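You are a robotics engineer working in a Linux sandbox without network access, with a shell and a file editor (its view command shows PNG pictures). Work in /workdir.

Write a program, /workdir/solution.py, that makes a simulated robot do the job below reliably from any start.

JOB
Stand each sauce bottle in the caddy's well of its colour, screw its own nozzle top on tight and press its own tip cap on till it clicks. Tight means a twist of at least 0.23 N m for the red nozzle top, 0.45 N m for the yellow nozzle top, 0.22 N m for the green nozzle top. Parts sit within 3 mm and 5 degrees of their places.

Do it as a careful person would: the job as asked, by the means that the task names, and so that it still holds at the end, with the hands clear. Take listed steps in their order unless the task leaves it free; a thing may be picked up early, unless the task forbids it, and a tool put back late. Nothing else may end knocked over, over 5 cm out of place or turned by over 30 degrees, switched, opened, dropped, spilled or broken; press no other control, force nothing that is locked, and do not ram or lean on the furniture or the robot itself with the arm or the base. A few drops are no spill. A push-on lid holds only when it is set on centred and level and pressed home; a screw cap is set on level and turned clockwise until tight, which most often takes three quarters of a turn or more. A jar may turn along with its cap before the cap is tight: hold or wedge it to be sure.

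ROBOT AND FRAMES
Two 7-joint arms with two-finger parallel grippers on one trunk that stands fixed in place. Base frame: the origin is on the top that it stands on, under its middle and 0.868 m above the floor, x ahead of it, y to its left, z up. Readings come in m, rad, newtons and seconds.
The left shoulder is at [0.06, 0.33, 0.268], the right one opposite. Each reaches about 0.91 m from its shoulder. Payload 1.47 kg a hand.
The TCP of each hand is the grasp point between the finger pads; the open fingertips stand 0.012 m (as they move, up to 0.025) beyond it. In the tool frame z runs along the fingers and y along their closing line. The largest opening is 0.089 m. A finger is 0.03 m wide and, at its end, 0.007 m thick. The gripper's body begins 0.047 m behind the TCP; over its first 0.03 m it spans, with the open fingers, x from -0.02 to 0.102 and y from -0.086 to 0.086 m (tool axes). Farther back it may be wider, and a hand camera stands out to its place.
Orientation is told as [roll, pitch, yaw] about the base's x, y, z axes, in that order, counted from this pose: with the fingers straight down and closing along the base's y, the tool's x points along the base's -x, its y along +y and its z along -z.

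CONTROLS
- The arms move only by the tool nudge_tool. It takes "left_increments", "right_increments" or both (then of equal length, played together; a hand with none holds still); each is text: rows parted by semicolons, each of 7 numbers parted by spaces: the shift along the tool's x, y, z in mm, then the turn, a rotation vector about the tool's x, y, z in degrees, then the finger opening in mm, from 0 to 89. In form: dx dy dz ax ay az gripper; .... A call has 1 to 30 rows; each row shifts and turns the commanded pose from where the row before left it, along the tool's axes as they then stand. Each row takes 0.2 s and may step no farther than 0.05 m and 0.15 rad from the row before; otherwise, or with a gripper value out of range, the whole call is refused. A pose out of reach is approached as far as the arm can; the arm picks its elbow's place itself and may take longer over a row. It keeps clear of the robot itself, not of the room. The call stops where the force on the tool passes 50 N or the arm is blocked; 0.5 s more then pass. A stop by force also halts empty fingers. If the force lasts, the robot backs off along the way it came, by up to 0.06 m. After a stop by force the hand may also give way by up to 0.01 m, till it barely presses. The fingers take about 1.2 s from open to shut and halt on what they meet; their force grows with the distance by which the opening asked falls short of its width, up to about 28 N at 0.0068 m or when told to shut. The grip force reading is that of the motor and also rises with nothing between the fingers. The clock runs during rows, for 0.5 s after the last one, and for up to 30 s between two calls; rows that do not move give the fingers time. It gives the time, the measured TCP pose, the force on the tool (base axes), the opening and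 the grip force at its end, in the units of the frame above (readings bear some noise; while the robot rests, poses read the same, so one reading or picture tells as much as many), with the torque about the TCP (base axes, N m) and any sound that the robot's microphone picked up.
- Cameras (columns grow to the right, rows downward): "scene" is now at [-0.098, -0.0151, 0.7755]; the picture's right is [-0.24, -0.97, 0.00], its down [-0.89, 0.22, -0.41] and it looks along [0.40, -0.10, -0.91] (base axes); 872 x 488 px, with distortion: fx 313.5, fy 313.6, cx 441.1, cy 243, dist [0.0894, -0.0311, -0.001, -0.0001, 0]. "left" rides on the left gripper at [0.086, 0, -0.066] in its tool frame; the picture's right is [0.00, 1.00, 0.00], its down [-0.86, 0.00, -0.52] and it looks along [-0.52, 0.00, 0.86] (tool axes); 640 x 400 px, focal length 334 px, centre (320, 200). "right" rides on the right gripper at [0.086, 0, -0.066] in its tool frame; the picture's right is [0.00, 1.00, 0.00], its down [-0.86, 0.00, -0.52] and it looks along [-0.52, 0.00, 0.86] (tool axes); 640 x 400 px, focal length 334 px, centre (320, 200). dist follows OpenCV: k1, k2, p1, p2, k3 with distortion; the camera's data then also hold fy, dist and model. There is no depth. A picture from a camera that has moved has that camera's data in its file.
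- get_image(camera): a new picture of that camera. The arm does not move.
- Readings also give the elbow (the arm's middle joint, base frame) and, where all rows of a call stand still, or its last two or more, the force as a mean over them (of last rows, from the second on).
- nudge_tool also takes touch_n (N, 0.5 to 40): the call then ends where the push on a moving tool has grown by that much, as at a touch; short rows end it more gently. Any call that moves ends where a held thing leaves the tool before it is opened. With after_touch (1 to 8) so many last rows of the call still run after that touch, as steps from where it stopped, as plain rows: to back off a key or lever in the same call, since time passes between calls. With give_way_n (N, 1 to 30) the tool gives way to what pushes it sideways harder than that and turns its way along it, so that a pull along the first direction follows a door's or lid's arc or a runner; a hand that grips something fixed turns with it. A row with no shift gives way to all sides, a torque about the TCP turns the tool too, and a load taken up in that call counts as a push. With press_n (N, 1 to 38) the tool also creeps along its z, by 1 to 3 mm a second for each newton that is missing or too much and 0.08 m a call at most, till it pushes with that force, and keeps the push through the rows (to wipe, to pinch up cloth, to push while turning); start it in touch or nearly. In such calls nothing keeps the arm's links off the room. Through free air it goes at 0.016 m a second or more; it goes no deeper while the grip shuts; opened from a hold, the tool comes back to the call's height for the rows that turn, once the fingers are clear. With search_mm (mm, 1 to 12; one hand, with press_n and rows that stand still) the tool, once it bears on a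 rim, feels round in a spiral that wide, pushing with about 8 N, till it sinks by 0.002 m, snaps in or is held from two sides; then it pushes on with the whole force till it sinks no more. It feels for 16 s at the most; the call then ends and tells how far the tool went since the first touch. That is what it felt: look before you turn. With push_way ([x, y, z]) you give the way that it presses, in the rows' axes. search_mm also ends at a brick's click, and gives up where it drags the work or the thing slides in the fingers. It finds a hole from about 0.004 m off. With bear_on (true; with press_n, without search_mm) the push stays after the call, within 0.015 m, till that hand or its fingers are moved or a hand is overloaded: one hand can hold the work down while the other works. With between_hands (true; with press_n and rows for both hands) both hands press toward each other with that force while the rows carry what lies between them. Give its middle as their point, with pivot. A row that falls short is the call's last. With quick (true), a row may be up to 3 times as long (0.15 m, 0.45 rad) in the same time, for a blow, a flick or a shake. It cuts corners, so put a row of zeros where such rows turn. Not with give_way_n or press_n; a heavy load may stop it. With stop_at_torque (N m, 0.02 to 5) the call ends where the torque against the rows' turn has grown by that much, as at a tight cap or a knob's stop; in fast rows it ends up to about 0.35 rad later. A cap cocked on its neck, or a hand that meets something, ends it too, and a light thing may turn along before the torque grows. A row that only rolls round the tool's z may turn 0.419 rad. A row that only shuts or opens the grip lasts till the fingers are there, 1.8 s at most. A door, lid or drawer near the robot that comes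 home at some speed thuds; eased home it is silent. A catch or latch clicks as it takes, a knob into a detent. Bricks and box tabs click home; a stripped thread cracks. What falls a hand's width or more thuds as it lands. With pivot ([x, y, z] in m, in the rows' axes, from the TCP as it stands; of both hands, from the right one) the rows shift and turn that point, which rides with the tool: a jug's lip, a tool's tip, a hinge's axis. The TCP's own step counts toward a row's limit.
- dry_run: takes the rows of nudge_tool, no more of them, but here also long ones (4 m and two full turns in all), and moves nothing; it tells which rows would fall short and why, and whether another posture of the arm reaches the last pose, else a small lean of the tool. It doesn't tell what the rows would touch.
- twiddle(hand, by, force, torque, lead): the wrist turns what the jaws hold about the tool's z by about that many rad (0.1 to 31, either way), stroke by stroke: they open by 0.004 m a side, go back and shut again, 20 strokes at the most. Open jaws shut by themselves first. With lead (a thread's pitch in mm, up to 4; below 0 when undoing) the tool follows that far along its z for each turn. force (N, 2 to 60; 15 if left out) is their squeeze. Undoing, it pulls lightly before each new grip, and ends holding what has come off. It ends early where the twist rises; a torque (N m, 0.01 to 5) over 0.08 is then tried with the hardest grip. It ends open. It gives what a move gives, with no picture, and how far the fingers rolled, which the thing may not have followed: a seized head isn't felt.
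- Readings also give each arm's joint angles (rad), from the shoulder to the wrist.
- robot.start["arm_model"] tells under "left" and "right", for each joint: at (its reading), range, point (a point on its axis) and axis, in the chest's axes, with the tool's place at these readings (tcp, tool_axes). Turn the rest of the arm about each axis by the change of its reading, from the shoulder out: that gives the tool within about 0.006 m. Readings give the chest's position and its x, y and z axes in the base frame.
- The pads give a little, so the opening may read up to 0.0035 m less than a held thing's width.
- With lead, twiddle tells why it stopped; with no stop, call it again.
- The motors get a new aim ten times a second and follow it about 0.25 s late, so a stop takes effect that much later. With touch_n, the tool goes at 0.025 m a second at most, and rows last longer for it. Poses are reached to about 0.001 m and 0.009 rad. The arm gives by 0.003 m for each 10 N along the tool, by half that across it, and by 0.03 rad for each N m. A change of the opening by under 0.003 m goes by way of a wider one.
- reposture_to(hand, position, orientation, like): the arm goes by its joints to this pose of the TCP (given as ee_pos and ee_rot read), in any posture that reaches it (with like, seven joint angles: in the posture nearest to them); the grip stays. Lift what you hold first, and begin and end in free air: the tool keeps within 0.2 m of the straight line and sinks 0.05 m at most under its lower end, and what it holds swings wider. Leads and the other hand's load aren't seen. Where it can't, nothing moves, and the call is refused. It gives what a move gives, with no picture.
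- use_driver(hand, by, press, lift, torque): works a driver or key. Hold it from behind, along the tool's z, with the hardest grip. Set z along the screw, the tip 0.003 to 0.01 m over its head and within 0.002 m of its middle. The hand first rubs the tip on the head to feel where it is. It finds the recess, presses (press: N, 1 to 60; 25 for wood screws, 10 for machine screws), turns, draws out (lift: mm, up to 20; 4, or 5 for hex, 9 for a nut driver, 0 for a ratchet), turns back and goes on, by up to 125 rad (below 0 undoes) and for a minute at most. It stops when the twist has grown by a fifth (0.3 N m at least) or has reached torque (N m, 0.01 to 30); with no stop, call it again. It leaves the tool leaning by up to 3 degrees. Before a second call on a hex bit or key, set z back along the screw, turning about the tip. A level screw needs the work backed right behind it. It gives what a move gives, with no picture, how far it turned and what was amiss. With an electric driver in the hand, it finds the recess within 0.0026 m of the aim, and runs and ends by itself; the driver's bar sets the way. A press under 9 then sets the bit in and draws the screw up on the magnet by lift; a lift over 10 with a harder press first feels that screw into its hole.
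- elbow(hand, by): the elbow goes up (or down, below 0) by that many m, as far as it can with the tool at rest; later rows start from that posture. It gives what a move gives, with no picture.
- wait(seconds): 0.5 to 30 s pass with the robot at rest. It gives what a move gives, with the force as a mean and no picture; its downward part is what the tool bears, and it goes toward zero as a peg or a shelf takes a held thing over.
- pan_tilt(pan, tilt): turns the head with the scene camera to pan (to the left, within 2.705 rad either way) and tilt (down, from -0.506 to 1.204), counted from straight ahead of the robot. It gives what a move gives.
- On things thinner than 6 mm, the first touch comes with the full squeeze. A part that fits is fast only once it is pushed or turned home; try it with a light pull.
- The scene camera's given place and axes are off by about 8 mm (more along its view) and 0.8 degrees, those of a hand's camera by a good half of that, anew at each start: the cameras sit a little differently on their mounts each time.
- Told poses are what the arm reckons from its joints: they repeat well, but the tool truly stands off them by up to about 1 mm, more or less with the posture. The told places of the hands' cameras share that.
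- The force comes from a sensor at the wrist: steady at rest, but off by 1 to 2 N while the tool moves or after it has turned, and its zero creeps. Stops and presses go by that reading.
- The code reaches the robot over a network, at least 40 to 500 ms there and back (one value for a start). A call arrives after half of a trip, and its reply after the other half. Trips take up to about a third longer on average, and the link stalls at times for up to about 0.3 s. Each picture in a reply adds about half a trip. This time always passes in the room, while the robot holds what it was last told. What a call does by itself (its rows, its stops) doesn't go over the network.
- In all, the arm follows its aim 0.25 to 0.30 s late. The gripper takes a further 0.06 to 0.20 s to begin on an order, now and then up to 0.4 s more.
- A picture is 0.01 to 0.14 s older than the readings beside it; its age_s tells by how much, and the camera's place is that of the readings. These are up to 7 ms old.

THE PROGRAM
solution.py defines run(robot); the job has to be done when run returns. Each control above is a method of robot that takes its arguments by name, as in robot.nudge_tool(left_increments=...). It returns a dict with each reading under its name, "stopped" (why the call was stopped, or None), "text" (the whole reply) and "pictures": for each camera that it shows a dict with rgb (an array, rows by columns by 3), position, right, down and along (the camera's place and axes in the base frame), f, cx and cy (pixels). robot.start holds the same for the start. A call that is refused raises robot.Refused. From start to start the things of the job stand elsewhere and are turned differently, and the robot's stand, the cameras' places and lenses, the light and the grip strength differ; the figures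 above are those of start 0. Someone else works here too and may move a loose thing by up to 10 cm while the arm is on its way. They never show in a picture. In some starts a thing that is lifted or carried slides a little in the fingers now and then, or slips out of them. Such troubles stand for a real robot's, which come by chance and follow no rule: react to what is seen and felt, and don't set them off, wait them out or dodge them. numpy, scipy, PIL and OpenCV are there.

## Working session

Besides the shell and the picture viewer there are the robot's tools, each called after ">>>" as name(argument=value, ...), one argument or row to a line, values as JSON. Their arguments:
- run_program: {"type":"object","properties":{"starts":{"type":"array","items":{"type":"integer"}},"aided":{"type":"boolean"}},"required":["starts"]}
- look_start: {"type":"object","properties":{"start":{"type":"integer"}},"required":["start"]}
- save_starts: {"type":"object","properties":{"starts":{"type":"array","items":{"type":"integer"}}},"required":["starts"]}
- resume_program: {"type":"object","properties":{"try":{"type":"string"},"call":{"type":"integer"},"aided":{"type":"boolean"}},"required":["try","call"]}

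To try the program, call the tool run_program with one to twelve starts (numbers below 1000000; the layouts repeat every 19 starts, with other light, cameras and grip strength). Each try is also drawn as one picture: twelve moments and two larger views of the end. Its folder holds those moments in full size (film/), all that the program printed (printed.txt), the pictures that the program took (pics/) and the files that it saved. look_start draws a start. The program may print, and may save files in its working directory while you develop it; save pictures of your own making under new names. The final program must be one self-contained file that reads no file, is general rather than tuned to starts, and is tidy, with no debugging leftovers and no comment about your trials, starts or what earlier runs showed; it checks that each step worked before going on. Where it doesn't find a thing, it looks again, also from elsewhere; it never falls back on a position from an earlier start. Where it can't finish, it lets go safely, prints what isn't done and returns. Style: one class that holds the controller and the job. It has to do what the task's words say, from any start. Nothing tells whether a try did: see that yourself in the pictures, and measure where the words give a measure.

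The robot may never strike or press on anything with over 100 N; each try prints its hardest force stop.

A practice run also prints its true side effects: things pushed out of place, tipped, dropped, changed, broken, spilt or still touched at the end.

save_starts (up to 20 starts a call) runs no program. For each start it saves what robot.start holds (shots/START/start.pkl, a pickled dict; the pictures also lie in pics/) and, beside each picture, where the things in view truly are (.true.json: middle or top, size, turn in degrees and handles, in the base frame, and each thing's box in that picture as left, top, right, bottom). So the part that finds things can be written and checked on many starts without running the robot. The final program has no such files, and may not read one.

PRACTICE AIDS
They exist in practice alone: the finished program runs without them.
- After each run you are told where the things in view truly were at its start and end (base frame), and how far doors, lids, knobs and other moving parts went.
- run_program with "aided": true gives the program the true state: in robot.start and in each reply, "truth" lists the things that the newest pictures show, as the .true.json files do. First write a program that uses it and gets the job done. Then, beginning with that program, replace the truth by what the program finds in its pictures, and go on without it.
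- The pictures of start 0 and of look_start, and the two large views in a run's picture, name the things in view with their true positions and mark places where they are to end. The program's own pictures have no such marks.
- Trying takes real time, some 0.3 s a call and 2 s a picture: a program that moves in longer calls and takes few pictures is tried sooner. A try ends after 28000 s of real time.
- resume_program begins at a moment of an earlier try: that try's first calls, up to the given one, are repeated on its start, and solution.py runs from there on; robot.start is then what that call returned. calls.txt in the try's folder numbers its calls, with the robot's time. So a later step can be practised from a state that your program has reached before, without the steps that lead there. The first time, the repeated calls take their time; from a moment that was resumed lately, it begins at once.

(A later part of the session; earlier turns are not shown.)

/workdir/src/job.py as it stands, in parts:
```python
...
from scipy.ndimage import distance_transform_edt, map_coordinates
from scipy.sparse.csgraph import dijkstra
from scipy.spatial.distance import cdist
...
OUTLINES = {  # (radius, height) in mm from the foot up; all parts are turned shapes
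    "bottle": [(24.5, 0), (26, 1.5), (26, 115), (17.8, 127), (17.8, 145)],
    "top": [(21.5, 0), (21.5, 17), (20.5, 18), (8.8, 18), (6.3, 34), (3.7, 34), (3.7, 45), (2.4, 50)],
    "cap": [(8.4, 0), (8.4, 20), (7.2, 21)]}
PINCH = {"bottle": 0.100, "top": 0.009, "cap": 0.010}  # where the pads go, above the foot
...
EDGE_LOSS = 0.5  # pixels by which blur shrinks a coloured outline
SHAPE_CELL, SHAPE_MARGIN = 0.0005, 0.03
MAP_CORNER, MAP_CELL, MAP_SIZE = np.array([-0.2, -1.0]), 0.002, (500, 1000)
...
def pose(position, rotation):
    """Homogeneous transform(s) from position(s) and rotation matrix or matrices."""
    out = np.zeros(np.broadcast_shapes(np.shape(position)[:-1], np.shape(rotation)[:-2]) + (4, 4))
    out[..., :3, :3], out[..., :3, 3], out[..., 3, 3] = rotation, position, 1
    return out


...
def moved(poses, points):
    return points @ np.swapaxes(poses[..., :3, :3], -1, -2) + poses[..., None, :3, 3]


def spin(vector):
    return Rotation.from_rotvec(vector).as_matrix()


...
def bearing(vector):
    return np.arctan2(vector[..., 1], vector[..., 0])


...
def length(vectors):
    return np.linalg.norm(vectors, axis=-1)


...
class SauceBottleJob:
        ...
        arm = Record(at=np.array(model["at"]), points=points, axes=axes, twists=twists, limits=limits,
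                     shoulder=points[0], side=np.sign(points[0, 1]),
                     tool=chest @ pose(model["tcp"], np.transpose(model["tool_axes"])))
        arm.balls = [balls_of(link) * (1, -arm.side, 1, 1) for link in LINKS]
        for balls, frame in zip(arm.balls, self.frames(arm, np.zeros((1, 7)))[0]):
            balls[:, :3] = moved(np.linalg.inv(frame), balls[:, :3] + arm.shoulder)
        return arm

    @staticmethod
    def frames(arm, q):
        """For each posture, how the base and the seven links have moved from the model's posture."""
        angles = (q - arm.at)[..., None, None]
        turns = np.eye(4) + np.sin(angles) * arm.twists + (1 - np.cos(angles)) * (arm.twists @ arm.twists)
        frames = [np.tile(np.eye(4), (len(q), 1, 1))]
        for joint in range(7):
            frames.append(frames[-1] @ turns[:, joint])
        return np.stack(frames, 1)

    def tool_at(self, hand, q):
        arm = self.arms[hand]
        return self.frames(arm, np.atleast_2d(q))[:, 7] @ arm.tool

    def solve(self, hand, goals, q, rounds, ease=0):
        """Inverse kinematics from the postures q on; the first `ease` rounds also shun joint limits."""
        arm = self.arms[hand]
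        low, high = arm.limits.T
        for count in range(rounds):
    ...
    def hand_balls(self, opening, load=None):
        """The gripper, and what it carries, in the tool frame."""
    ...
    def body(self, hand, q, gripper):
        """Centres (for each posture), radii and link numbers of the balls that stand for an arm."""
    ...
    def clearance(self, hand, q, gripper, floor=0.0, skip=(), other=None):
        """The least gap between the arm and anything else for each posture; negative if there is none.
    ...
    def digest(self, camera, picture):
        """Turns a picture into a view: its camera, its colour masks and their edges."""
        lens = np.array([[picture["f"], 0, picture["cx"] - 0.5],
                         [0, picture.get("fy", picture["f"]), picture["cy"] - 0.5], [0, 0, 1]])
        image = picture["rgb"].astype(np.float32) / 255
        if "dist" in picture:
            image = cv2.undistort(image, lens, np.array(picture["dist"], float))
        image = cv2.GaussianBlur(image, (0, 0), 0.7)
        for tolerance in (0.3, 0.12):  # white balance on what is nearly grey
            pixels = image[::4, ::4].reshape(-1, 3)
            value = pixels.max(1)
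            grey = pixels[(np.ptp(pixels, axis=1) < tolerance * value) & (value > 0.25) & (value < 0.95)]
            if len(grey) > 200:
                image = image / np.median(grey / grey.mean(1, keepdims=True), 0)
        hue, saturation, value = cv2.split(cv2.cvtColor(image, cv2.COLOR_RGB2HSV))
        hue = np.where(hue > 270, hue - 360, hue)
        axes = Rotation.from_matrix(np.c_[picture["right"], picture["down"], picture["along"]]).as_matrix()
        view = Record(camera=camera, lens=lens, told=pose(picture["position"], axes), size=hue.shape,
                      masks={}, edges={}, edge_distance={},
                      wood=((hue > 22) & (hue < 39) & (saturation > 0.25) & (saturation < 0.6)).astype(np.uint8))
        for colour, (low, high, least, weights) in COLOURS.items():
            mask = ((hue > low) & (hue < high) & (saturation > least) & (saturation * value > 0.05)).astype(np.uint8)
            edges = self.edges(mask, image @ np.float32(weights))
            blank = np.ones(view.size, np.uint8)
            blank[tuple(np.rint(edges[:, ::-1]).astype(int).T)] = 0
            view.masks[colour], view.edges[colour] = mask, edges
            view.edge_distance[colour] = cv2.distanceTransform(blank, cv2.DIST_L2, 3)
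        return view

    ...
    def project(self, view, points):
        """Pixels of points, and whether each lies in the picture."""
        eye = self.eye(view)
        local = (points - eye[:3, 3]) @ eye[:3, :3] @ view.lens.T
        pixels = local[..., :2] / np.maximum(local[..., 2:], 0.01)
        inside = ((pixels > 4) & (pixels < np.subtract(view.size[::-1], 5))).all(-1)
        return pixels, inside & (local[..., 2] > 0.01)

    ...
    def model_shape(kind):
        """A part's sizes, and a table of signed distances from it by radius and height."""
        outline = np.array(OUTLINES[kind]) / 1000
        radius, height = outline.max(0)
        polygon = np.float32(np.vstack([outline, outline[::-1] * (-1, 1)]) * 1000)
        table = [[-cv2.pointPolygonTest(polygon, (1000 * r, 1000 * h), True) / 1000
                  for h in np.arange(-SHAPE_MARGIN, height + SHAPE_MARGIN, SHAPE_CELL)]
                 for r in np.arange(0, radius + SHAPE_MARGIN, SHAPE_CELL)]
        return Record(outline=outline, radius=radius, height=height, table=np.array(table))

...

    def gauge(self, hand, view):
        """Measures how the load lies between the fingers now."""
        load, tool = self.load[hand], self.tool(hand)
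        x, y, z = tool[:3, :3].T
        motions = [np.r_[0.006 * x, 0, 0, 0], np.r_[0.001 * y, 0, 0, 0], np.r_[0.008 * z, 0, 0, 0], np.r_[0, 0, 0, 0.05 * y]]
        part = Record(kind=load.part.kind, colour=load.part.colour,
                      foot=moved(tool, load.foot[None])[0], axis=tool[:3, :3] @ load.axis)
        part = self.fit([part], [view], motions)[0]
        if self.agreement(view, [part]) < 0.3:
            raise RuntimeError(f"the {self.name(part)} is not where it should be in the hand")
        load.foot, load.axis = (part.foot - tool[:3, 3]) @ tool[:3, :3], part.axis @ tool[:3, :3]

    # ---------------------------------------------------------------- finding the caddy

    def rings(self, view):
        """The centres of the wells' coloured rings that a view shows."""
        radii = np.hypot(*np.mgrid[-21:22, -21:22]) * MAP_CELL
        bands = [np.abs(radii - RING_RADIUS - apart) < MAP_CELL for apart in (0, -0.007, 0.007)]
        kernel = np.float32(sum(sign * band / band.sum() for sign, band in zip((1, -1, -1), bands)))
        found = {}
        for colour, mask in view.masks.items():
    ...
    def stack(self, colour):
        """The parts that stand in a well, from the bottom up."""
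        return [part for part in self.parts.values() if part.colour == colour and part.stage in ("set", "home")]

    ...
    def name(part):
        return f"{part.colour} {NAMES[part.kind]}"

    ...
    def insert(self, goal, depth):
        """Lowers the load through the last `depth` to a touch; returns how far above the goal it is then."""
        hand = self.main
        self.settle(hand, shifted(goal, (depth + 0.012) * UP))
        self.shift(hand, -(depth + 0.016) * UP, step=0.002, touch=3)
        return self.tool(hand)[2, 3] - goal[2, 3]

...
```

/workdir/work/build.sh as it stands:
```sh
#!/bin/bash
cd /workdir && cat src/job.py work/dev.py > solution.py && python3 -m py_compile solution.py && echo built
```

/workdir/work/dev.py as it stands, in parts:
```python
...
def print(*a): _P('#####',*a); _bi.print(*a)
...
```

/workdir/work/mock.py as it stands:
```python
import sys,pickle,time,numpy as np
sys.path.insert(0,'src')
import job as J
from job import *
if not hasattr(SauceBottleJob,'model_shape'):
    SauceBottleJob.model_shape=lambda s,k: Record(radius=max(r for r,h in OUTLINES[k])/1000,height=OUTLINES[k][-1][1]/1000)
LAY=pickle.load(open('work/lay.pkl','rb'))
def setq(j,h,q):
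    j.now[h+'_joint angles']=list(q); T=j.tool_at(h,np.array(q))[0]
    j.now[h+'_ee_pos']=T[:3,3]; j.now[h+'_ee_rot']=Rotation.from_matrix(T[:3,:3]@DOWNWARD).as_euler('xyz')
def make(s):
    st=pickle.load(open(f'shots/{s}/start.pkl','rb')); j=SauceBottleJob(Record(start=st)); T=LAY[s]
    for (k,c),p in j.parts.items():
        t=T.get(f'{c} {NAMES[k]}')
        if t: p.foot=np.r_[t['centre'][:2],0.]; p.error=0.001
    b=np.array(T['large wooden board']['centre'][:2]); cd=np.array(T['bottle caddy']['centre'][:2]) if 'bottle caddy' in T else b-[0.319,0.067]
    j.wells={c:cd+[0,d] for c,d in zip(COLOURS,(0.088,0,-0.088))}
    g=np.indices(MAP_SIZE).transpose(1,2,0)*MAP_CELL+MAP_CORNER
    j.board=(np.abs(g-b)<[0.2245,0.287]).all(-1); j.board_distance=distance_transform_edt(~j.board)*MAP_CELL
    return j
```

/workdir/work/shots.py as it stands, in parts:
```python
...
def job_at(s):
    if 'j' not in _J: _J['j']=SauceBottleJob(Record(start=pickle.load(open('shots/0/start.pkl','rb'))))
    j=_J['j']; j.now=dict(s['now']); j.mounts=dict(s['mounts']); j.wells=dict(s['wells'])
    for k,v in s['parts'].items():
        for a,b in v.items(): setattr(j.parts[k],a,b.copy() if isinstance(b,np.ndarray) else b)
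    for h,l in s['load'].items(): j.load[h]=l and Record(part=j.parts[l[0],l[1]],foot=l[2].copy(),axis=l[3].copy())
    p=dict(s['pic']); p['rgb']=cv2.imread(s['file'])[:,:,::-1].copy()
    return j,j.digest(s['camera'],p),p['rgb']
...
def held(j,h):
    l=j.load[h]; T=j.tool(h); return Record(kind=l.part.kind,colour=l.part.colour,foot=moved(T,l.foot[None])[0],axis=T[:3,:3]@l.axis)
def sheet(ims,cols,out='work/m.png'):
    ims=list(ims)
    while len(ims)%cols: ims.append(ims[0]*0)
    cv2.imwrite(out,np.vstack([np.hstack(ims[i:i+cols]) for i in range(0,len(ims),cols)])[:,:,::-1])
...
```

View /workdir/work/m.png

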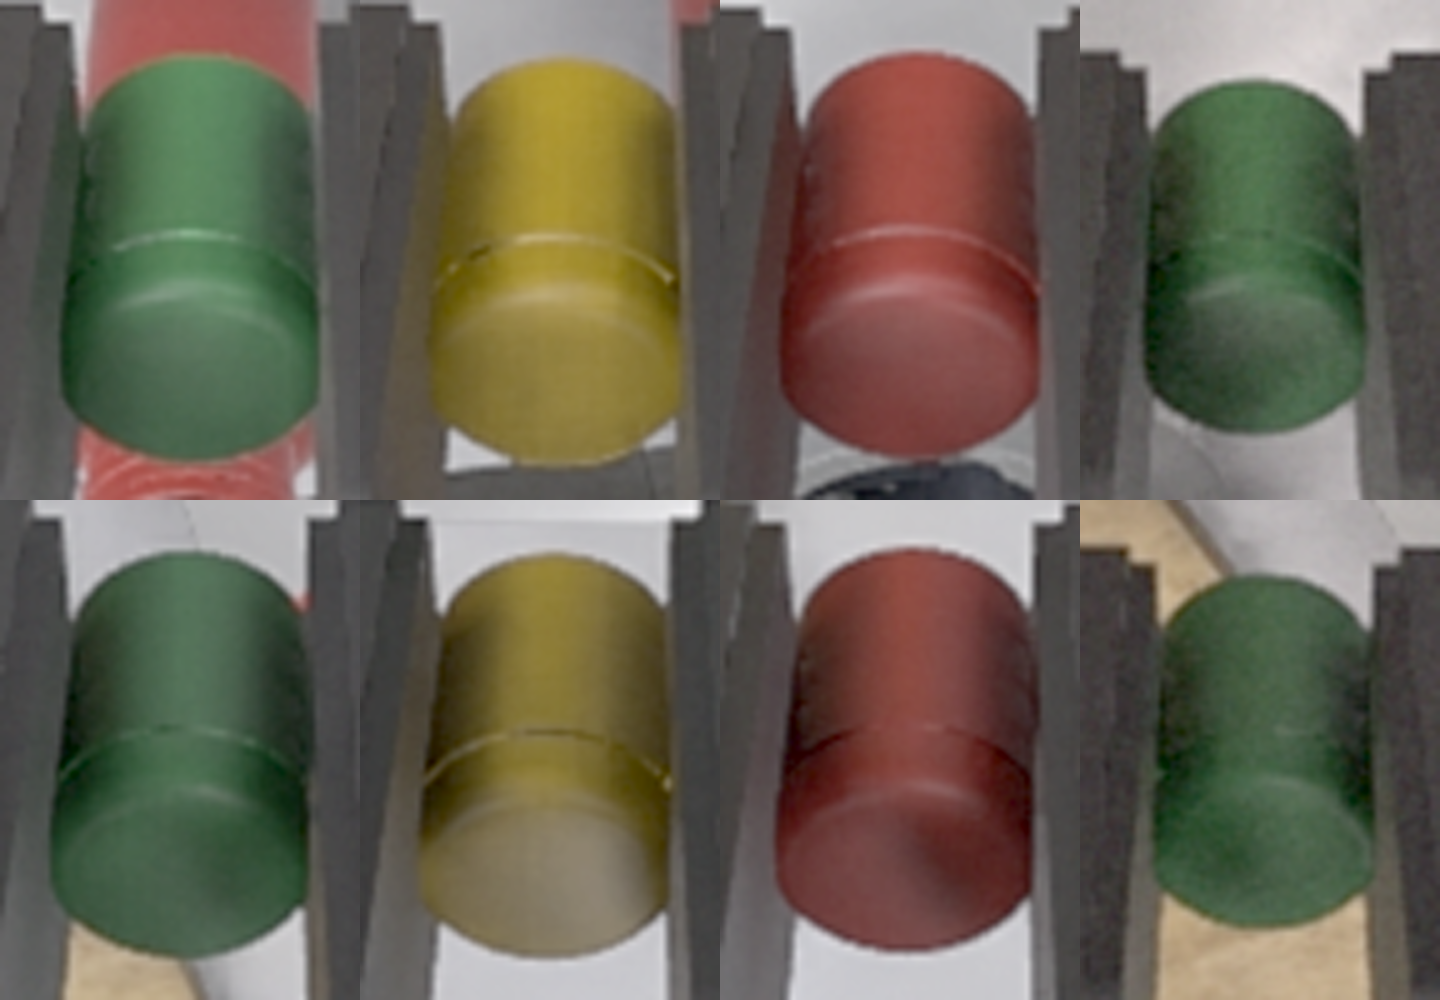

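```bash
cd /workdir && python3 - <<'E'
s=open('src/job.py').read()
def rep(a,b,n=1):
    global s
    assert s.count(a)==n,(s.count(a),a)
    s=s.replace(a,b)
a=s.index('    def gauge(self, hand, view):'); b=s.index('    # ---------------------------------------------------------------- finding the caddy')
s=s[:a]+'''    def creases(self, part, eye):
        """Points on the rims and flanks of a part that are seen from a place, and the way each edge runs."""
        shape = self.shapes[part.kind]
        rise = (eye - part.foot) @ part.axis
        front = eye - part.foot - rise * part.axis
        distance = length(front)
        frame = np.array([front / distance, np.cross(part.axis, front / distance), part.axis])
        edges = []  # rows of radius, angle and height, and their changes along the edge
        for radius, height in shape.rims:
            edges += [(radius, angle, height, 0, 1, 0) for angle in np.arange(-np.pi, np.pi, 0.001 / radius)]
        for low, high in zip(shape.outline, shape.outline[1:]):
            widening, climb = high - low
            for radius, height in np.linspace(low, high, int(length(high - low) / 0.001) + 2)[1:-1]:
                cosine = (radius + widening / (climb + 1e-9) * (rise - height)) / distance
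                if abs(cosine) < 1:
                    edges += [(radius, side * np.arccos(cosine), height, widening, 0, climb) for side in (-1, 1)]
        radius, angle, height, outward, around, upward = np.transpose(edges)
        cos, sin = np.cos(angle), np.sin(angle)
        points = np.c_[radius * cos, radius * sin, height]
        ways = np.c_[outward * cos - around * sin, outward * sin + around * cos, upward]
        sights = points + np.linspace(0.01, 0.4, 20)[:, None, None] * ((distance, 0, rise) - points)
        gaps = map_coordinates(shape.table, np.array([length(sights[..., :2]), sights[..., 2] + SHAPE_MARGIN]) / SHAPE_CELL,
                               order=1, mode="nearest")
        seen = gaps.min(0) > -0.0003
        return part.foot + points[seen] @ frame, (ways / length(ways)[:, None])[seen] @ frame

    def contrast(self, view, points, ways):
        """From 0 to 1, how clearly the picture shows an edge through each point that runs the given way."""
        pixels, inside = self.project(view, points)
        along = self.project(view, points + 0.0005 * ways)[0] - pixels
        angles = 2 * bearing(along)
        cos, sin = (map_coordinates(part, [pixels[..., 1], pixels[..., 0]], order=1) for part in view.grain)
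        return -(cos * np.cos(angles) + sin * np.sin(angles)) * inside

    def gauge(self, hand, view):
        """Measures how the load lies between the fingers now: it may have slid or turned there."""
        load, tool = self.load[hand], self.tool(hand)
        pad = np.array([0, 0, 0.01])
        eye = (self.eye(view)[:3, 3] - tool[:3, 3]) @ tool[:3, :3]
        lie, total = Record(kind=load.part.kind, foot=load.foot, axis=load.axis), np.zeros(4)
        for steps, counts in GAUGE_ROUNDS:
            trials = np.stack(np.meshgrid(*(np.arange(-n, n + 1) for n in counts)), -1).reshape(-1, 4) * steps
            turns = spin(trials[:, 3:] * (0, 1, 0))
            motions = pose(trials[:, :3] + pad - turns @ pad, turns)
            points, ways = self.creases(lie, eye)
            few = slice(None, None, 1 + len(points) * len(trials) // 600000)
            scores = self.contrast(view, moved(tool @ motions, points[few]),
                                   ways[few] @ (tool @ motions)[:, :3, :3].transpose(0, 2, 1)).mean(1)
            best = np.argmax(scores - length((total + trials) / GAUGE_DOUBT))
            total += trials[best]
            lie.foot, lie.axis = moved(motions[best], lie.foot[None])[0], turns[best] @ lie.axis
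        load.foot, load.axis = lie.foot, lie.axis
        return scores[best]

'''+s[b:]
rep('''        view = Record(camera=camera, lens=lens, told=pose(picture["position"], axes), size=hue.shape,
                      masks={}, edges={}, edge_distance={},''','''        view = Record(camera=camera, lens=lens, told=pose(picture["position"], axes), size=hue.shape,
                      masks={}, edges={}, edge_distance={}, grain=self.grain(image),''')
rep('''    @staticmethod
    def edges(mask, strength):''','''    @staticmethod
    def grain(image):
        """Two maps that tell for each pixel how clear an edge lies there and, as twice its angle, which way."""
        down, right = np.gradient(cv2.GaussianBlur(np.sqrt(image), (0, 0), 0.6), axis=(0, 1))
        parts = np.array([right ** 2 - down ** 2, 2 * right * down]).sum(3)
        strength = np.sqrt(np.hypot(*parts))
        peak = cv2.dilate(strength, np.ones((5, 5))) + 1e-6
        return parts / peak / (peak + 0.01)

    @staticmethod
    def edges(mask, strength):''')
rep('''"cap": [(8.4, 0), (8.4, 20), (7.2, 21)]}''','''"cap": [(8.4, 0), (8.4, 15), (7.3, 21)]}
RIMS = {"bottle": (1, 2), "top": (0, 1, 4), "cap": (0, 2)}  # the corners of each outline that show as edges''')
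rep('''return Record(outline=outline, radius=radius''','''return Record(outline=outline, rims=outline[list(RIMS[kind])], radius=radius''')
rep('''SHAPE_CELL, SHAPE_MARGIN =''','''GAUGE_ROUNDS = [((0.0007, 0, 0.0007, 0.05), (17, 0, 20, 5)), ((0.0003, 0.0003, 0.0003, 0.012), (5, 4, 5, 4)),
                ((0.0001, 0.0001, 0.0001, 0.004), (4, 2, 4, 3))]
GAUGE_DOUBT = (0.1, 0.1, 0.15, 2)
SHAPE_CELL, SHAPE_MARGIN =''')
open('src/job.py','w').write(s)
E
cat > work/t8.py <<'E'
import sys,re; sys.path.insert(0,'work')
from shots import *
def cases(runs):
    for run in runs:
        S=load(run); first={}
        for s in S:
            l=s['load']['right']
            if not l: first={}; continue
            if s['camera']!='right': continue
            first.setdefault(l[:2],l)
            yield run,s,first[l[:2]]
if __name__=='__main__':
    rng=np.random.default_rng(0); pert=float(sys.argv[1]); R={}; ims=[]
    for run,s,l0 in cases(sys.argv[2:]):
        j,v,im=job_at(s); l=j.load['right']; l.foot,l.axis=l0[2].copy(),l0[3].copy()
        if pert:
            t=spin(np.array([0,rng.normal()*0.1*pert,0])); pad=np.array([0,0,0.01]); l.foot=t@(l.foot-pad)+pad+rng.normal(size=3)*(0.003,0,0.004)*pert; l.axis=t@l.axis
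        t0=time.time(); sc=j.gauge('right',v); dt=time.time()-t0
        p=held(j,'right'); T=j.tool('right'); tr=s['truth'].get(j.name(l.part))
        e=1000*(p.foot+p.axis*j.shapes[p.kind].height/2-tr['centre'])@T[:3,:3] if tr else np.zeros(3)
        dp=np.degrees(np.arctan2(l.axis[0],-l.axis[2])-np.arctan2(l0[3][0],-l0[3][2]))
        R.setdefault((p.kind,run),[]).append(np.r_[1000*(l.foot-l0[2]),dp,e,sc])
    for k,v in sorted(R.items()):
        v=np.array(v); print(k,len(v),'dfoot/dpitch/err/score mean',v.mean(0),'sd',v.std(0)[:4],'max',np.abs(v[:,:4]).max(0),'minscore %.2f'%v[:,-1].min())
    print(dt)
E
python3 work/t8.py 0 017_start6 018_start0 018_start9
```

```text
('bottle', '017_start6') 5 dfoot/dpitch/err/score mean [-0.11  0.32  1.12  0.14 -1.12  0.35  1.46  0.43] sd [0.41 0.47 0.78 0.47] max [0.71 0.7  2.11 0.92] minscore 0.36
('bottle', '018_start0') 7 dfoot/dpitch/err/score mean [-0.68 -0.56  2.38  1.03  0.24 -0.6   2.42  0.35] sd [1.75 0.42 2.16 1.45] max [3.54 1.1  5.08 3.32] minscore 0.22
('bottle', '018_start9') 4 dfoot/dpitch/err/score mean [ 0.63 -0.3  -1.12  0.17  0.33  0.08 -0.89  0.46] sd [0.69 0.32 0.86 0.68] max [1.14 0.7  2.2  1.15] minscore 0.42
('cap', '017_start6') 7 dfoot/dpitch/err/score mean [-2.29  0.3   1.85  3.03 -1.19  0.36  1.89  0.46] sd [0.52 0.38 0.75 2.2 ] max [3.31 1.1  3.49 6.07] minscore 0.43
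('cap', '018_start0') 3 dfoot/dpitch/err/score mean [-2.57 -0.33  2.43  2.02 -2.46  0.01  2.34  0.44] sd [0.37 0.25 0.4  1.48] max [3.09 0.6  2.88 4.01] minscore 0.41
('cap', '018_start9') 6 dfoot/dpitch/err/score mean [-1.12 -0.15  0.96  1.22 -0.88 -0.07  1.04  0.49] sd [1.44 0.31 1.44 2.18] max [2.16 0.5  2.15 5.96] minscore 0.46
('top', '017_start6') 10 dfoot/dpitch/err/score mean [-0.72  0.43  0.63  0.01 -0.85  0.52  0.74  0.47] sd [0.2  0.35 0.13 0.36] max [1.1 0.8 0.8 0.8] minscore 0.39
('top', '018_start0') 25 dfoot/dpitch/err/score mean [-0.66 -0.89  1.17  0.   -1.42 -1.02  1.46  0.44] sd [1.31 0.23 1.86 1.46] max [4.2  1.3  6.81 5.16] minscore 0.30
('top', '018_start9') 13 dfoot/dpitch/err/score mean [-0.61  0.05  0.56  0.12 -0.42  0.22  0.79  0.49] sd [0.34 0.39 0.25 0.23] max [1.24 0.7  1.   0.46] minscore 0.41
0.6382176876068115
```

```bash
cd /workdir && cat > work/t9.py <<'E'
import sys; sys.path.insert(0,'work')
from t8 import *
ims=[]; want=sys.argv[1].split(',')
out=[]
for run,s,l0 in cases(sys.argv[2:]):
    if l0[0] not in want: continue
    j,v,im=job_at(s); l=j.load['right']; l.foot,l.axis=l0[2].copy(),l0[3].copy()
    sc=j.gauge('right',v); p=held(j,'right'); d=1000*(l.foot-l0[2])
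    k={'bottle':1.6,'top':2.6,'cap':5}[p.kind]; n=int(450/k/2)
    pts,_=j.creases(p,j.eye(v)[:3,3]); u=j.project(v,pts)[0]
    c=j.project(v,p.foot+p.axis*j.shapes[p.kind].height*0.45)[0].astype(int); c[1]=min(c[1],400-n)
    big=cv2.resize(np.uint8(255*(im/255)**0.6)[c[1]-n:c[1]+n,c[0]-n:c[0]+n],(450,450),interpolation=cv2.INTER_CUBIC); k=450/(2*n)
    for e in (u-c+n+0.5)*k-0.5: cv2.circle(big,tuple(np.rint(e).astype(int)),1,(0,255,255),-1)
    cv2.putText(big,f"{run[-6:]} {s['n']} {d} {sc:.2f}",(3,16),0,0.55,(255,0,255),2); out.append((-length(d),big,p.kind))
ims=[]
for w in want: ims+=[b for _,b,k in sorted(out,key=lambda x:x[0]) if k==w][:6//len(want)]
sheet(ims,3)
E
python3 work/t9.py bottle,top,cap 017_start6 018_start0
```

```text
(no output)
```

View /workdir/work/m.png

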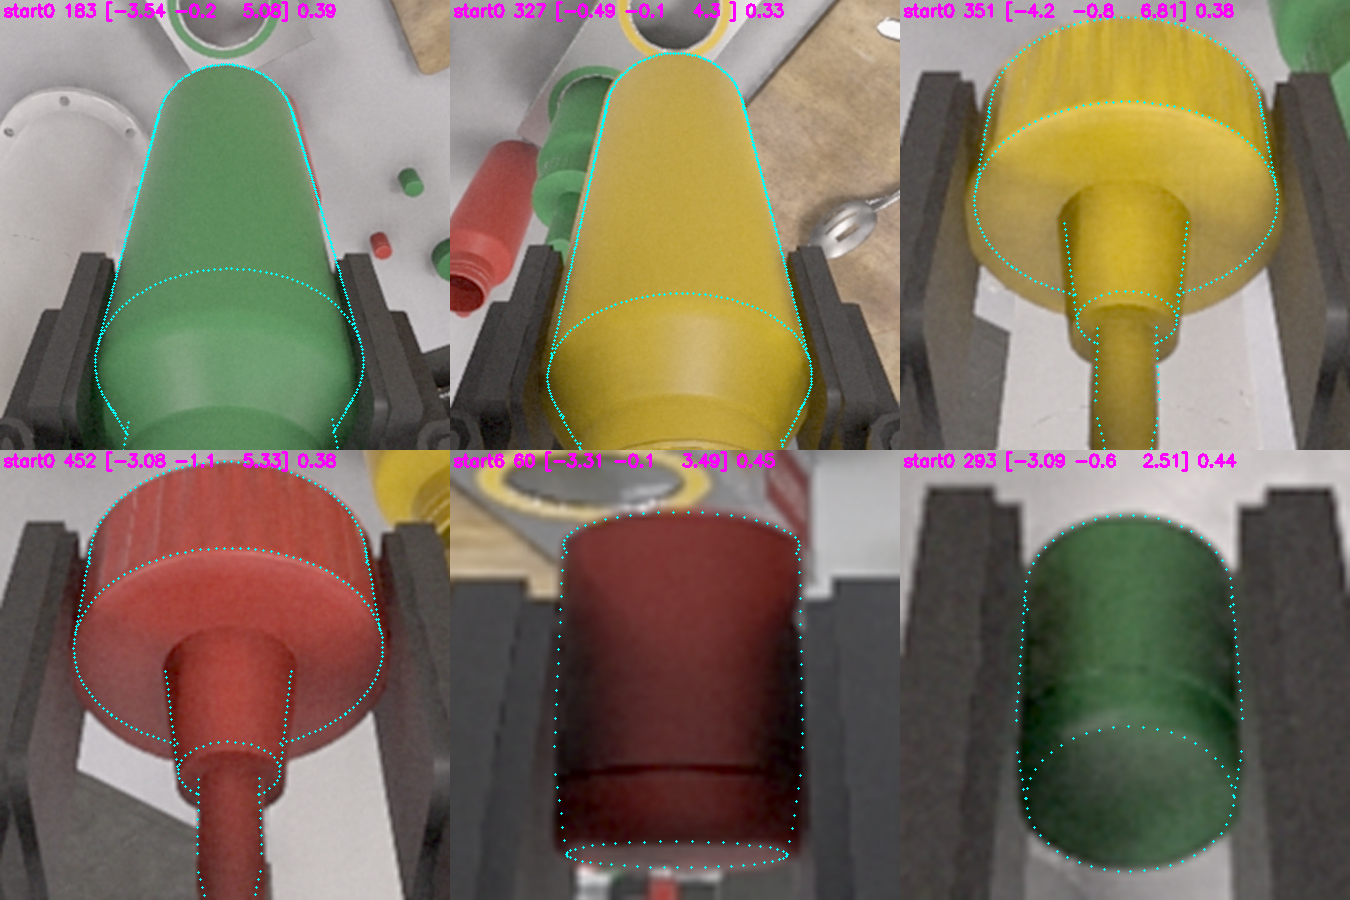

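```bash
cd /workdir && python3 - <<'E'
s=open('src/job.py').read()
def rep(a,b,n=1):
    global s
    assert s.count(a)==n,(s.count(a),a)
    s=s.replace(a,b)
a=s.index('    def gauge(self, hand, view):'); b=s.index('    # ---------------------------------------------------------------- finding the caddy')
s=s[:a]+'''    def gauge(self, hand, view):
        """Measures how the load lies between the fingers now: it may have slid or turned there."""
        load, tool = self.load[hand], self.tool(hand)
        pad = np.array([0, 0, 0.01])
        lie = Record(kind=load.part.kind, foot=load.foot, axis=load.axis)
        points, ways = self.creases(lie, (self.eye(view)[:3, 3] - tool[:3, 3]) @ tool[:3, :3])
        spread = np.array([0.005, 0.001, 0.006, 0.12])  # shifts along the tool's axes, turn about the closing line
        trials = self.random.normal(size=(9000, 4)) * spread
        trials[:1500] *= (0.15, 1, 0.15, 0.1)
        for count, scatter in ((80, 0.12), (60, 0.08), (40, 0.05), (25, 0.03), (12, 0.02), (1, 0)):
            turns = spin(trials[:, 3:] * (0, 1, 0))
            motions = pose(trials[:, :3] + pad - turns @ pad, turns)
            few = slice(None, None, 1 + len(points) * len(trials) // 600000)
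            scores = self.contrast(view, moved(tool @ motions, points[few]),
                                   ways[few] @ (tool @ motions)[:, :3, :3].transpose(0, 2, 1)).mean(1)
            best = np.argsort(DOUBT * np.sqrt(length(trials[:, [0, 2, 3]] / spread[[0, 2, 3]])) - scores)[:count]
            trials = np.repeat(trials[best], 20, 0)
            trials += self.random.normal(size=trials.shape) * spread * scatter * (1, 3, 1, 1)
        load.foot, load.axis = moved(motions[best[0]], load.foot[None])[0], turns[best[0]] @ load.axis
        return scores[best[0]]

'''+s[b:]
a=s.index('GAUGE_ROUNDS = '); b=s.index('SHAPE_CELL, SHAPE_MARGIN =')
s=s[:a]+'DOUBT = 0.06\nFLOOR = 0.02\n'+s[b:]
rep('(peak + 0.01)','(peak + FLOOR)')
rep('"bottle": (1, 2), "top": (0, 1, 4)','"bottle": (1,), "top": (0, 1, 4)')
open('src/job.py','w').write(s)
E
python3 work/t8.py 0 017_start6 018_start0 018_start9
cat > work/t10.py <<'E'
# calibrate outlines: maximise the contrast at the prior pose (small offsets free)
import sys; sys.path.insert(0,'work')
from t8 import *
import copy
kind=sys.argv[1]; C=[]
for run,s,l0 in cases(sys.argv[2:]):
    if l0[0]!=kind: continue
    j,v,im=job_at(s); v.masks=v.edges=v.edge_distance=None; C.append((v,j.tool('right'),l0,dict(j.mounts)))
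C=C[::1+len(C)//20]
def score(o):
    sh=j.shapes[kind]; sh.outline=o/1000; sh.rims=sh.outline[list(RIMS[kind])]; tot=0
    for v,T,l0,m in C:
        j.mounts=m; lie=Record(kind=kind,foot=l0[2],axis=l0[3]); eye=(j.eye(v)[:3,3]-T[:3,3])@T[:3,:3]
        p,w=j.creases(lie,eye); ray=l0[2]+l0[3]*0.01-eye; n=np.cross(ray,(0,1,0)); n/=length(n)
        a,b=np.meshgrid(np.arange(-12,13,1.5),np.arange(-12,13,1.5)); d=(a.ravel()[:,None]*n+b.ravel()[:,None]*(0,1,0))*1e-4
        tot+=j.contrast(v,moved(T,(p+d[:,None]).reshape(-1,3)).reshape(len(d),-1,3),w@T[:3,:3].T).mean(1).max()
    return tot/len(C)
o=np.array(OUTLINES[kind],float); best=score(o); print(best)
moves={'cap':[[(0,0),(1,0)],[(0,0)],[(2,0)],[(2,1)],[(1,1)]],'top':[[(0,0),(1,0)],[(0,0)],[(1,1)],[(2,0)],[(2,1),(3,1)],[(3,0)],[(4,0)],[(4,1),(5,1)],[(5,0),(6,0)]],'bottle':[[(1,0),(2,0)],[(1,0)],[(1,1)]]}[kind]
for st in (0.4,0.2,0.1):
  for _ in range(2):
    for mv in moves:
        for sg in (-1,1):
            while True:
                o2=o.copy()
                for ix in mv: o2[ix]+=sg*st
                sc=score(o2)
                if sc>best+1e-4: best,o=sc,o2
                else: break
print(kind,best,o.round(2).tolist())
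E
(python3 work/t10.py cap 017_start6 018_start0 018_start9; python3 work/t10.py bottle 017_start6 018_start0 018_start9) & python3 work/t10.py top 017_start6 018_start0 018_start9; wait
```

```text
('bottle', '017_start6') 5 dfoot/dpitch/err/score mean [-0.16  0.37  0.21  0.39 -0.85  0.4   0.57  0.5 ] sd [0.19 0.34 0.77 0.32] max [0.43 0.61 1.71 0.86] minscore 0.47
('bottle', '018_start0') 7 dfoot/dpitch/err/score mean [-0.63 -0.6   1.01  0.27 -0.6  -0.64  1.3   0.46] sd [1.36 0.26 0.89 0.42] max [2.32 0.99 2.75 0.99] minscore 0.39
('bottle', '018_start9') 4 dfoot/dpitch/err/score mean [ 0.37 -0.25 -0.2   0.03 -0.1   0.12  0.04  0.5 ] sd [0.48 0.28 0.37 0.23] max [0.91 0.57 0.79 0.38] minscore 0.45
('cap', '017_start6') 7 dfoot/dpitch/err/score mean [-2.16  0.32  1.77  2.94 -1.04  0.39  1.94  0.45] sd [0.51 0.38 1.29 4.84] max [2.89 1.16 4.4  8.1 ] minscore 0.42
('cap', '018_start0') 3 dfoot/dpitch/err/score mean [-2.46 -0.34  2.11  3.45 -2.08  0.    2.04  0.41] sd [0.24 0.27 0.47 2.27] max [2.75 0.64 2.73 5.79] minscore 0.38
('cap', '018_start9') 6 dfoot/dpitch/err/score mean [-1.35 -0.15  1.12  1.79 -1.01 -0.07  1.21  0.45] sd [1.44 0.32 1.37 2.24] max [2.93 0.54 2.07 5.91] minscore 0.43
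('top', '017_start6') 10 dfoot/dpitch/err/score mean [-0.66  0.42  0.56  0.18 -0.71  0.51  0.67  0.43] sd [0.19 0.34 0.18 0.23] max [1.06 0.75 0.77 0.66] minscore 0.37
('top', '018_start0') 25 dfoot/dpitch/err/score mean [-0.36 -0.92  0.65  0.17 -1.04 -1.05  0.93  0.44] sd [0.45 0.22 0.37 0.4 ] max [1.03 1.39 1.43 0.93] minscore 0.35
('top', '018_start9') 13 dfoot/dpitch/err/score mean [-0.51  0.06  0.46  0.08 -0.34  0.24  0.68  0.44] sd [0.34 0.41 0.26 0.2 ] max [1.16 0.7  0.99 0.44] minscore 0.38
0.3721020221710205
0.3156976772600789
cap 0.475386379000788 [[7.8, 0.0], [7.8, 14.4], [8.0, 20.1]]
0.46286626406895154
bottle 0.46470312664634283 [[24.5, 0.0], [26.0, 2.0], [26.0, 115.0], [17.8, 127.0], [17.8, 145.0]]
0.4028647158002221
top 0.49143455547138826 [[21.1, 0.0], [20.8, 16.5], [20.6, 17.9], [8.8, 17.9], [6.4, 33.9], [3.7, 33.9], [3.7, 45.0], [2.4, 50.0]]
```

```bash
cd /workdir && python3 - <<'E'
s=open('src/job.py').read()
a=s.index('    "bottle": [(24.5, 0)'); b=s.index('PINCH = ')
s=s[:a]+'''    "bottle": [(24.5, 0), (26, 2), (26, 115), (17.8, 127), (17.8, 145)],
    "top": [(21.2, 0), (21, 16.7), (20.6, 17.9), (8.8, 17.9), (6.4, 34), (3.7, 34), (3.7, 45), (2.4, 50)],
    "cap": [(8, 0), (8, 20.2)]}
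RIMS = {"bottle": (1,), "top": (0, 1, 4), "cap": (0, 1)}  # the corners of each outline that show as edges
'''+s[b:]
open('src/job.py','w').write(s)
E
(python3 work/t8.py 0 017_start6 018_start0 018_start9 > /tmp/a) & python3 work/t8.py 1 017_start6 018_start0 018_start9 > /tmp/b; wait; cat /tmp/a /tmp/b | sed 's/dfoot.dpitch.err.score//'
```

```text
('bottle', '017_start6') 5  mean [ 0.03  0.37  0.25  0.29 -0.79  0.4   0.61  0.5 ] sd [0.31 0.35 0.74 0.28] max [0.37 0.62 1.56 0.79] minscore 0.47
('bottle', '018_start0') 7  mean [-0.45 -0.61  1.04  0.16 -0.55 -0.65  1.34  0.46] sd [1.34 0.26 0.92 0.33] max [2.11 0.99 2.89 0.74] minscore 0.39
('bottle', '018_start9') 4  mean [ 0.42 -0.26  0.25  0.04 -0.03  0.12  0.5   0.5 ] sd [0.65 0.28 0.8  0.37] max [1.09 0.6  1.43 0.45] minscore 0.45
('cap', '017_start6') 7  mean [-0.67  0.29  0.72  0.78  0.04  0.35  1.15  0.48] sd [0.56 0.31 0.52 1.15] max [1.63 0.73 1.34 2.07] minscore 0.44
('cap', '018_start0') 3  mean [-0.66 -0.41  0.73  0.71 -0.71 -0.07  1.03  0.44] sd [0.62 0.27 0.56 0.76] max [1.5  0.62 1.3  1.77] minscore 0.41
('cap', '018_start9') 6  mean [ 0.05 -0.11 -0.01  0.53  0.11 -0.03  0.43  0.49] sd [0.65 0.31 1.08 0.73] max [1.44 0.57 2.27 1.76] minscore 0.38
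('top', '017_start6') 10  mean [-0.05  0.44  0.27 -0.09 -0.21  0.53  0.38  0.42] sd [0.14 0.33 0.3  0.19] max [0.4  0.78 0.85 0.47] minscore 0.37
('top', '018_start0') 25  mean [ 0.27 -0.92  0.28  0.07 -0.46 -1.06  0.57  0.44] sd [0.37 0.23 0.24 0.44] max [1.3  1.42 0.9  1.75] minscore 0.36
('top', '018_start9') 13  mean [0.17 0.08 0.02 0.02 0.32 0.26 0.25 0.44] sd [0.53 0.42 0.43 0.16] max [1.7  0.76 1.25 0.47] minscore 0.39
0.468416690826416
('bottle', '017_start6') 5  mean [-0.07  0.37  0.67  0.39 -0.77  0.4   1.01  0.5 ] sd [0.21 0.35 1.24 0.39] max [0.29 0.6  2.26 0.98] minscore 0.47
('bottle', '018_start0') 7  mean [-0.57 -0.57  1.66 -0.1  -0.99 -0.61  2.    0.47] sd [1.66 0.32 2.25 1.  ] max [3.96 1.01 7.01 1.9 ] minscore 0.40
('bottle', '018_start9') 4  mean [ 0.97 -0.24 -0.32  0.38  0.93  0.14 -0.17  0.5 ] sd [1.32 0.28 2.8  0.45] max [2.87 0.58 4.48 1.1 ] minscore 0.44
('cap', '017_start6') 7  mean [-0.82  0.29  0.83  0.81 -0.1   0.35  1.25  0.48] sd [0.62 0.3  0.54 1.32] max [2.11 0.71 1.47 2.17] minscore 0.43
('cap', '018_start0') 3  mean [-0.91 -0.4   0.97  0.73 -0.95 -0.06  1.27  0.44] sd [0.68 0.25 0.72 0.84] max [1.54 0.59 1.6  1.89] minscore 0.42
('cap', '018_start9') 6  mean [ 0.02 -0.1  -0.08  1.71  0.28 -0.03  0.41  0.5 ] sd [0.75 0.33 1.38 5.35] max [ 1.65  0.58  2.43 11.98] minscore 0.39
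('top', '017_start6') 10  mean [-0.13  0.44  0.34 -0.08 -0.29  0.53  0.45  0.42] sd [0.23 0.32 0.43 1.11] max [0.54 0.75 0.91 2.19] minscore 0.38
('top', '018_start0') 25  mean [ 0.35 -0.92  0.23 -0.12 -0.46 -1.05  0.53  0.44] sd [0.59 0.23 0.5  1.42] max [2.02 1.38 1.34 4.59] minscore 0.36
('top', '018_start9') 13  mean [ 0.05  0.05  0.41 -0.55 -0.05  0.22  0.64  0.44] sd [0.74 0.39 0.98 1.74] max [2.18 0.57 3.22 6.06] minscore 0.31
0.43979358673095703
```

```bash
cd /workdir && python3 - <<'E'
s=open('src/job.py').read()
a=s.index('    def gauge(self, hand, view):'); b=s.index('    # ---------------------------------------------------------------- finding the caddy')
s=s[:a]+'''    def gauge(self, hand, view):
        """Measures how the load lies between the fingers now: it may have slid or turned there."""
        load, tool = self.load[hand], self.tool(hand)
        pad = np.array([0, 0, 0.01])
        spread = np.array([0.005, 0.001, 0.006, 0.12])  # shifts along the tool's axes, turn about the closing line
        lie = Record(kind=load.part.kind, foot=load.foot, axis=load.axis)
        points, ways = self.creases(lie, (self.eye(view)[:3, 3] - tool[:3, 3]) @ tool[:3, :3])

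        def motions(slides):
            turns = spin(slides[:, 3:] * spread[3] * (0, 1, 0))
            return pose(slides[:, :3] * spread[:3] + pad - turns @ pad, turns)

        def costs(slides, count):
            poses, few = tool @ motions(slides.T), slice(None, None, 1 + len(points) // count)
            contrasts = self.contrast(view, moved(poses, points[few]), ways[few] @ poses[:, :3, :3].transpose(0, 2, 1))
            return DOUBT * np.sqrt(length(slides[[0, 2, 3]].T)) - contrasts.mean(1)

        trials = self.random.normal(size=(9000, 4)).clip(-3, 3)
        trials[:500] *= (0.1, 1, 0.1, 0.1)
        best = differential_evolution(costs, [(-3.5, 3.5)] * 4, args=(250,), strategy="randtobest1bin", maxiter=70, tol=0,
                                      init=trials[np.argsort(costs(trials.T, 70))[:100]], recombination=0.95,
                                      polish=False, vectorized=True, updating="deferred", seed=0)
        motion = motions(best.x[None])[0]
        load.foot, load.axis = moved(motion, load.foot[None])[0], motion[:3, :3] @ load.axis
        return -best.fun

'''+s[b:]
s=s.replace("from scipy.sparse.csgraph","from scipy.optimize import differential_evolution\nfrom scipy.sparse.csgraph")
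open('src/job.py','w').write(s)
E
python3 -c "import scipy;print(scipy.__version__)"; export OMP_NUM_THREADS=1 OPENBLAS_NUM_THREADS=1; (python3 work/t8.py 0 017_start6 018_start0 018_start9 > /tmp/a) & python3 work/t8.py 1 017_start6 018_start0 018_start9 > /tmp/b; wait; cat /tmp/a /tmp/b | sed 's/dfoot.dpitch.err.score//'
```

```text
1.16.1
('bottle', '017_start6') 5  mean [-0.23  0.33  0.63  0.75 -0.47  0.37  0.96  0.48] sd [0.35 0.37 0.97 0.51] max [0.56 0.67 1.88 1.31] minscore 0.44
('bottle', '018_start0') 7  mean [-0.54 -0.26  0.83  1.25  0.74 -0.29  1.17  0.48] sd [1.28 0.38 0.68 1.18] max [1.91 0.92 2.14 2.76] minscore 0.40
('bottle', '018_start9') 4  mean [ 0.3  -0.32  0.38  0.6   0.51  0.06  0.43  0.49] sd [0.77 0.34 1.39 0.78] max [1.23 0.78 2.67 1.57] minscore 0.47
('cap', '017_start6') 7  mean [-0.7   0.29  0.76  0.71 -0.    0.35  1.18  0.45] sd [0.56 0.31 0.52 1.08] max [1.71 0.72 1.33 1.92] minscore 0.41
('cap', '018_start0') 3  mean [-0.68 -0.4   0.76  0.75 -0.73 -0.06  1.05  0.42] sd [0.65 0.27 0.57 0.76] max [1.56 0.62 1.36 1.79] minscore 0.39
('cap', '018_start9') 6  mean [ 0.04 -0.11 -0.    0.52  0.1  -0.03  0.43  0.47] sd [0.66 0.31 1.1  0.66] max [1.49 0.56 2.3  1.53] minscore 0.36
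('top', '017_start6') 10  mean [-0.05  0.41  0.26 -0.05 -0.2   0.5   0.37  0.41] sd [0.14 0.34 0.26 0.13] max [0.33 0.73 0.78 0.26] minscore 0.37
('top', '018_start0') 25  mean [ 0.27 -0.92  0.26  0.09 -0.45 -1.05  0.55  0.42] sd [0.37 0.24 0.23 0.43] max [1.31 1.37 0.81 1.77] minscore 0.35
('top', '018_start9') 13  mean [ 0.2   0.05 -0.   -0.01  0.34  0.23  0.23  0.43] sd [0.52 0.44 0.42 0.1 ] max [1.7  0.77 1.24 0.28] minscore 0.36
0.6841201782226562
('bottle', '017_start6') 5  mean [-0.23  0.2   1.27  0.41 -0.9   0.23  1.59  0.5 ] sd [0.35 0.44 0.83 0.74] max [0.55 0.65 2.33 1.3 ] minscore 0.46
('bottle', '018_start0') 7  mean [-0.74 -0.33  1.82  0.42 -0.64 -0.37  1.72  0.46] sd [0.94 0.45 1.13 2.01] max [1.75 1.13 3.36 4.19] minscore 0.41
('bottle', '018_start9') 4  mean [ 0.83 -0.45 -0.49  0.21  0.6  -0.07 -0.25  0.48] sd [0.4  0.49 0.85 0.84] max [1.19 1.11 1.33 1.43] minscore 0.39
('cap', '017_start6') 7  mean [-0.8   0.29  0.83  0.8  -0.09  0.35  1.25  0.42] sd [0.61 0.31 0.55 1.25] max [1.97 0.73 1.52 2.02] minscore 0.39
('cap', '018_start0') 3  mean [-0.98 -0.4   1.05  0.74 -1.03 -0.06  1.35  0.39] sd [0.64 0.26 0.66 0.77] max [1.61 0.61 1.64 1.81] minscore 0.37
('cap', '018_start9') 6  mean [ 0.02 -0.11  0.11 -0.32 -0.07 -0.03  0.56  0.44] sd [0.74 0.31 1.27 2.75] max [1.58 0.58 2.32 6.11] minscore 0.30
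('top', '017_start6') 10  mean [-0.04  0.4   0.16  0.04 -0.15  0.49  0.27  0.36] sd [0.37 0.33 0.62 1.19] max [0.63 0.73 0.98 2.56] minscore 0.31
('top', '018_start0') 25  mean [ 0.39 -0.95  0.21 -0.25 -0.47 -1.09  0.51  0.38] sd [0.56 0.23 0.52 1.59] max [1.99 1.34 1.36 4.57] minscore 0.29
('top', '018_start9') 13  mean [0.13 0.04 0.05 0.02 0.28 0.22 0.27 0.39] sd [0.64 0.42 0.48 0.66] max [2.09 0.72 1.39 1.93] minscore 0.33
0.5876340866088867
```

```bash
cd /workdir && grep -h -i -E 'short|reach' runs/012_start5/out.txt runs/005_start5/out.txt runs/012_start5/printed.txt 2>/dev/null | cut -c1-420 | awk '!s[substr($0,30,60)]++' | head -8; ls runs/012_start5; head -c 700 runs/012_start5/out.txt; cat > work/t11.py <<'E'
import sys; sys.path.insert(0,'work')
from mock import *
j=make(9)
def own(q,w):
    c,r,l=j.body('right',np.array([q]),j.hand_balls(w)); c=c[0]
    D=cdist(c,c)-r-r[:,None]
    return {(a,b):round(1000*D[np.ix_(l==a,l==b)].min()) for a in range(3) for b in range(4,8)}, round(1000*j.clearance('right',np.array([q]),j.hand_balls(w))[0])
print(own([0.81,-1.06,-0.85,3.04,-0.24,1.38,-2.08],0.063))
import re
rows=[]
for run in ('017_start6','018_start0','018_start9'):
    for l in open(f'runs/{run}/out.txt'):
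        m=re.match(r'  (\d+) \[.*?\] r .* w([\d.]+) q(\[.*?\])',l)
        if m and 'out of reach' not in l:
            o=own(eval(m[3]),float(m[2]))[0]; k=min(o,key=o.get); rows.append((o[k],k,run,m[1],m[3]))
for r in sorted(rows)[:12]: print(r)
E
python3 work/t11.py
```

```text
0.028 0 0.1 [ 0.  0. -1.] right hand would fall short: row 1 (row 1: joint 2, 4 at its end (1 is at the shoulder); short by 0.073 m and 0.0 rad; no clear posture reaches the last pose from here; it does with the tool turned by [-0.367, 0.367, 0.0] rad about the base axes) 1.7
0.028 0 0.13 [ 0.  0. -1.] right hand would fall short: row 1 (row 1: joint 4 at its end (1 is at the shoulder); short by 0.051 m and 0.0 rad; another posture of the arm reaches the last pose) 0.4
0.028 0 0.19 [ 0.  0. -1.] every row is in reach 0.6
0.028 0 0.22 [ 0.  0. -1.] every row is in reach 0.3
0.028 0.26 0.1 [-0.26  0.   -0.97] right hand would fall short: row 1 (row 1: the arm would meet the robot's body; short by 0.015 m and 0.017 rad; no clear posture reaches the last pose from here; it does with the tool turned by [-0.175, 0.192, 0.052] rad about the base axes) 0.6
0.028 0.26 0.13 [-0.26  0.   -0.97] every row is in reach 0.3
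0.028 0.26 0.19 [-0.26  0.   -0.97] every row is in reach 0.2
0.028 0.52 0.1 [-0.5   0.   -0.87] every row is in reach 0.3
calls.txt
film
film.png
out.txt
pics
printed.txt
solution.py
plan [ 0.041 -0.65   0.046  2.404  0.028  1.388  0.031] [1.28324432e-16]
[3.4] left repost -> [0.3504, 0.3005, 0.2996] [0.002, 0.002, 3.1] F[1.7, 1.2, -1.3] T[-0.16, 0.26, 0.0] w0.0888 g0.0 q[0.042, -0.651, 0.044, 2.405, 0.03, 1.386, 0.03] stop=
plan [-0.000e+00 -4.120e-01  0.000e+00  2.526e+00  0.000e+00  1.027e+00
  1.000e-03] [3.10619212e-16]
[6.1] right repost -> [0.3996, -0.3296, 0.2] [0.004, -0.002, 3.138] F[2.1, 1.0, -2.9] T[-0.14, 0.31, 0.01] w0.0888 g0.1 q[-0.007, -0.414, 0.01, 2.527, 0.002, 1.03, 0.003] stop=
0.028 0 0.1 [ 0.  0. -1.] right hand would fall short: row 1 (row 1: joint 2, 4 at its end (1 is at the shoulder); short by 0.073 m and 0.0 rad; no clear posture reaches the l({(0, 4): 247, (0, 5): 160, (0, 6): 119, (0, 7): 22, (1, 4): 151, (1, 5): 83, (1, 6): 71, (1, 7): 25, (2, 4): 42, (2, 5): 52, (2, 6): 139, (2, 7): 58}, 17)
(13, (1, 7), '018_start0', '249', '[-0.12, -1.19, 0.42, 2.97, 0.4, 1.35, 2.84]')
(13, (1, 7), '018_start0', '259', '[-0.14, -1.2, 0.46, 2.98, 0.43, 1.35, 2.81]')
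(14, (1, 7), '018_start0', '257', '[-0.12, -1.19, 0.43, 2.98, 0.41, 1.34, 2.83]')
(14, (1, 7), '018_start0', '263', '[-0.15, -1.2, 0.47, 2.98, 0.44, 1.35, 2.81]')
(14, (1, 7), '018_start0', '265', '[-0.16, -1.2, 0.48, 2.98, 0.45, 1.35, 2.8]')
(14, (2, 7), '018_start9', '283', '[-1.29, -0.93, 1.14, 2.52, -2.28, -1.28, -1.16]')
(15, (1, 7), '018_start0', '247', '[-0.11, -1.18, 0.43, 2.97, 0.4, 1.34, 2.84]')
(15, (1, 7), '018_start0', '251', '[-0.11, -1.18, 0.43, 2.97, 0.4, 1.34, 2.84]')
(15, (1, 7), '018_start0', '253', '[-0.12, -1.18, 0.43, 2.97, 0.4, 1.34, 2.84]')
(15, (1, 7), '018_start0', '255', '[-0.12, -1.18, 0.43, 2.97, 0.4, 1.34, 2.84]')
(15, (1, 7), '018_start0', '261', '[-0.14, -1.19, 0.46, 2.98, 0.43, 1.34, 2.81]')
(15, (2, 7), '018_start9', '280', '[-1.28, -0.91, 1.14, 2.52, -2.29, -1.26, -1.24]')
```

```bash
cd /workdir && python3 work/shots.py 018_start0 1 1 | head -34 | awk '{printf "%s:%s ",$1,$2}'; echo; python3 work/shots.py 018_start0 0.75 3 $(python3 work/shots.py 018_start0 1 1 | sed -n '2p;5,6p;8,13p' | cut -d' ' -f1)
```

```text
2:scene 7:right 10:right 13:right 16:right 19:right 21:scene 24:right 27:right 30:right 34:right 38:right 43:left 46:left 49:left 53:left 57:left 62:right 65:right 68:right 72:right 76:right 81:left 84:left 87:left 91:left 95:left 100:right 103:right 106:right 110:right 114:right 119:right 122:right 
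```

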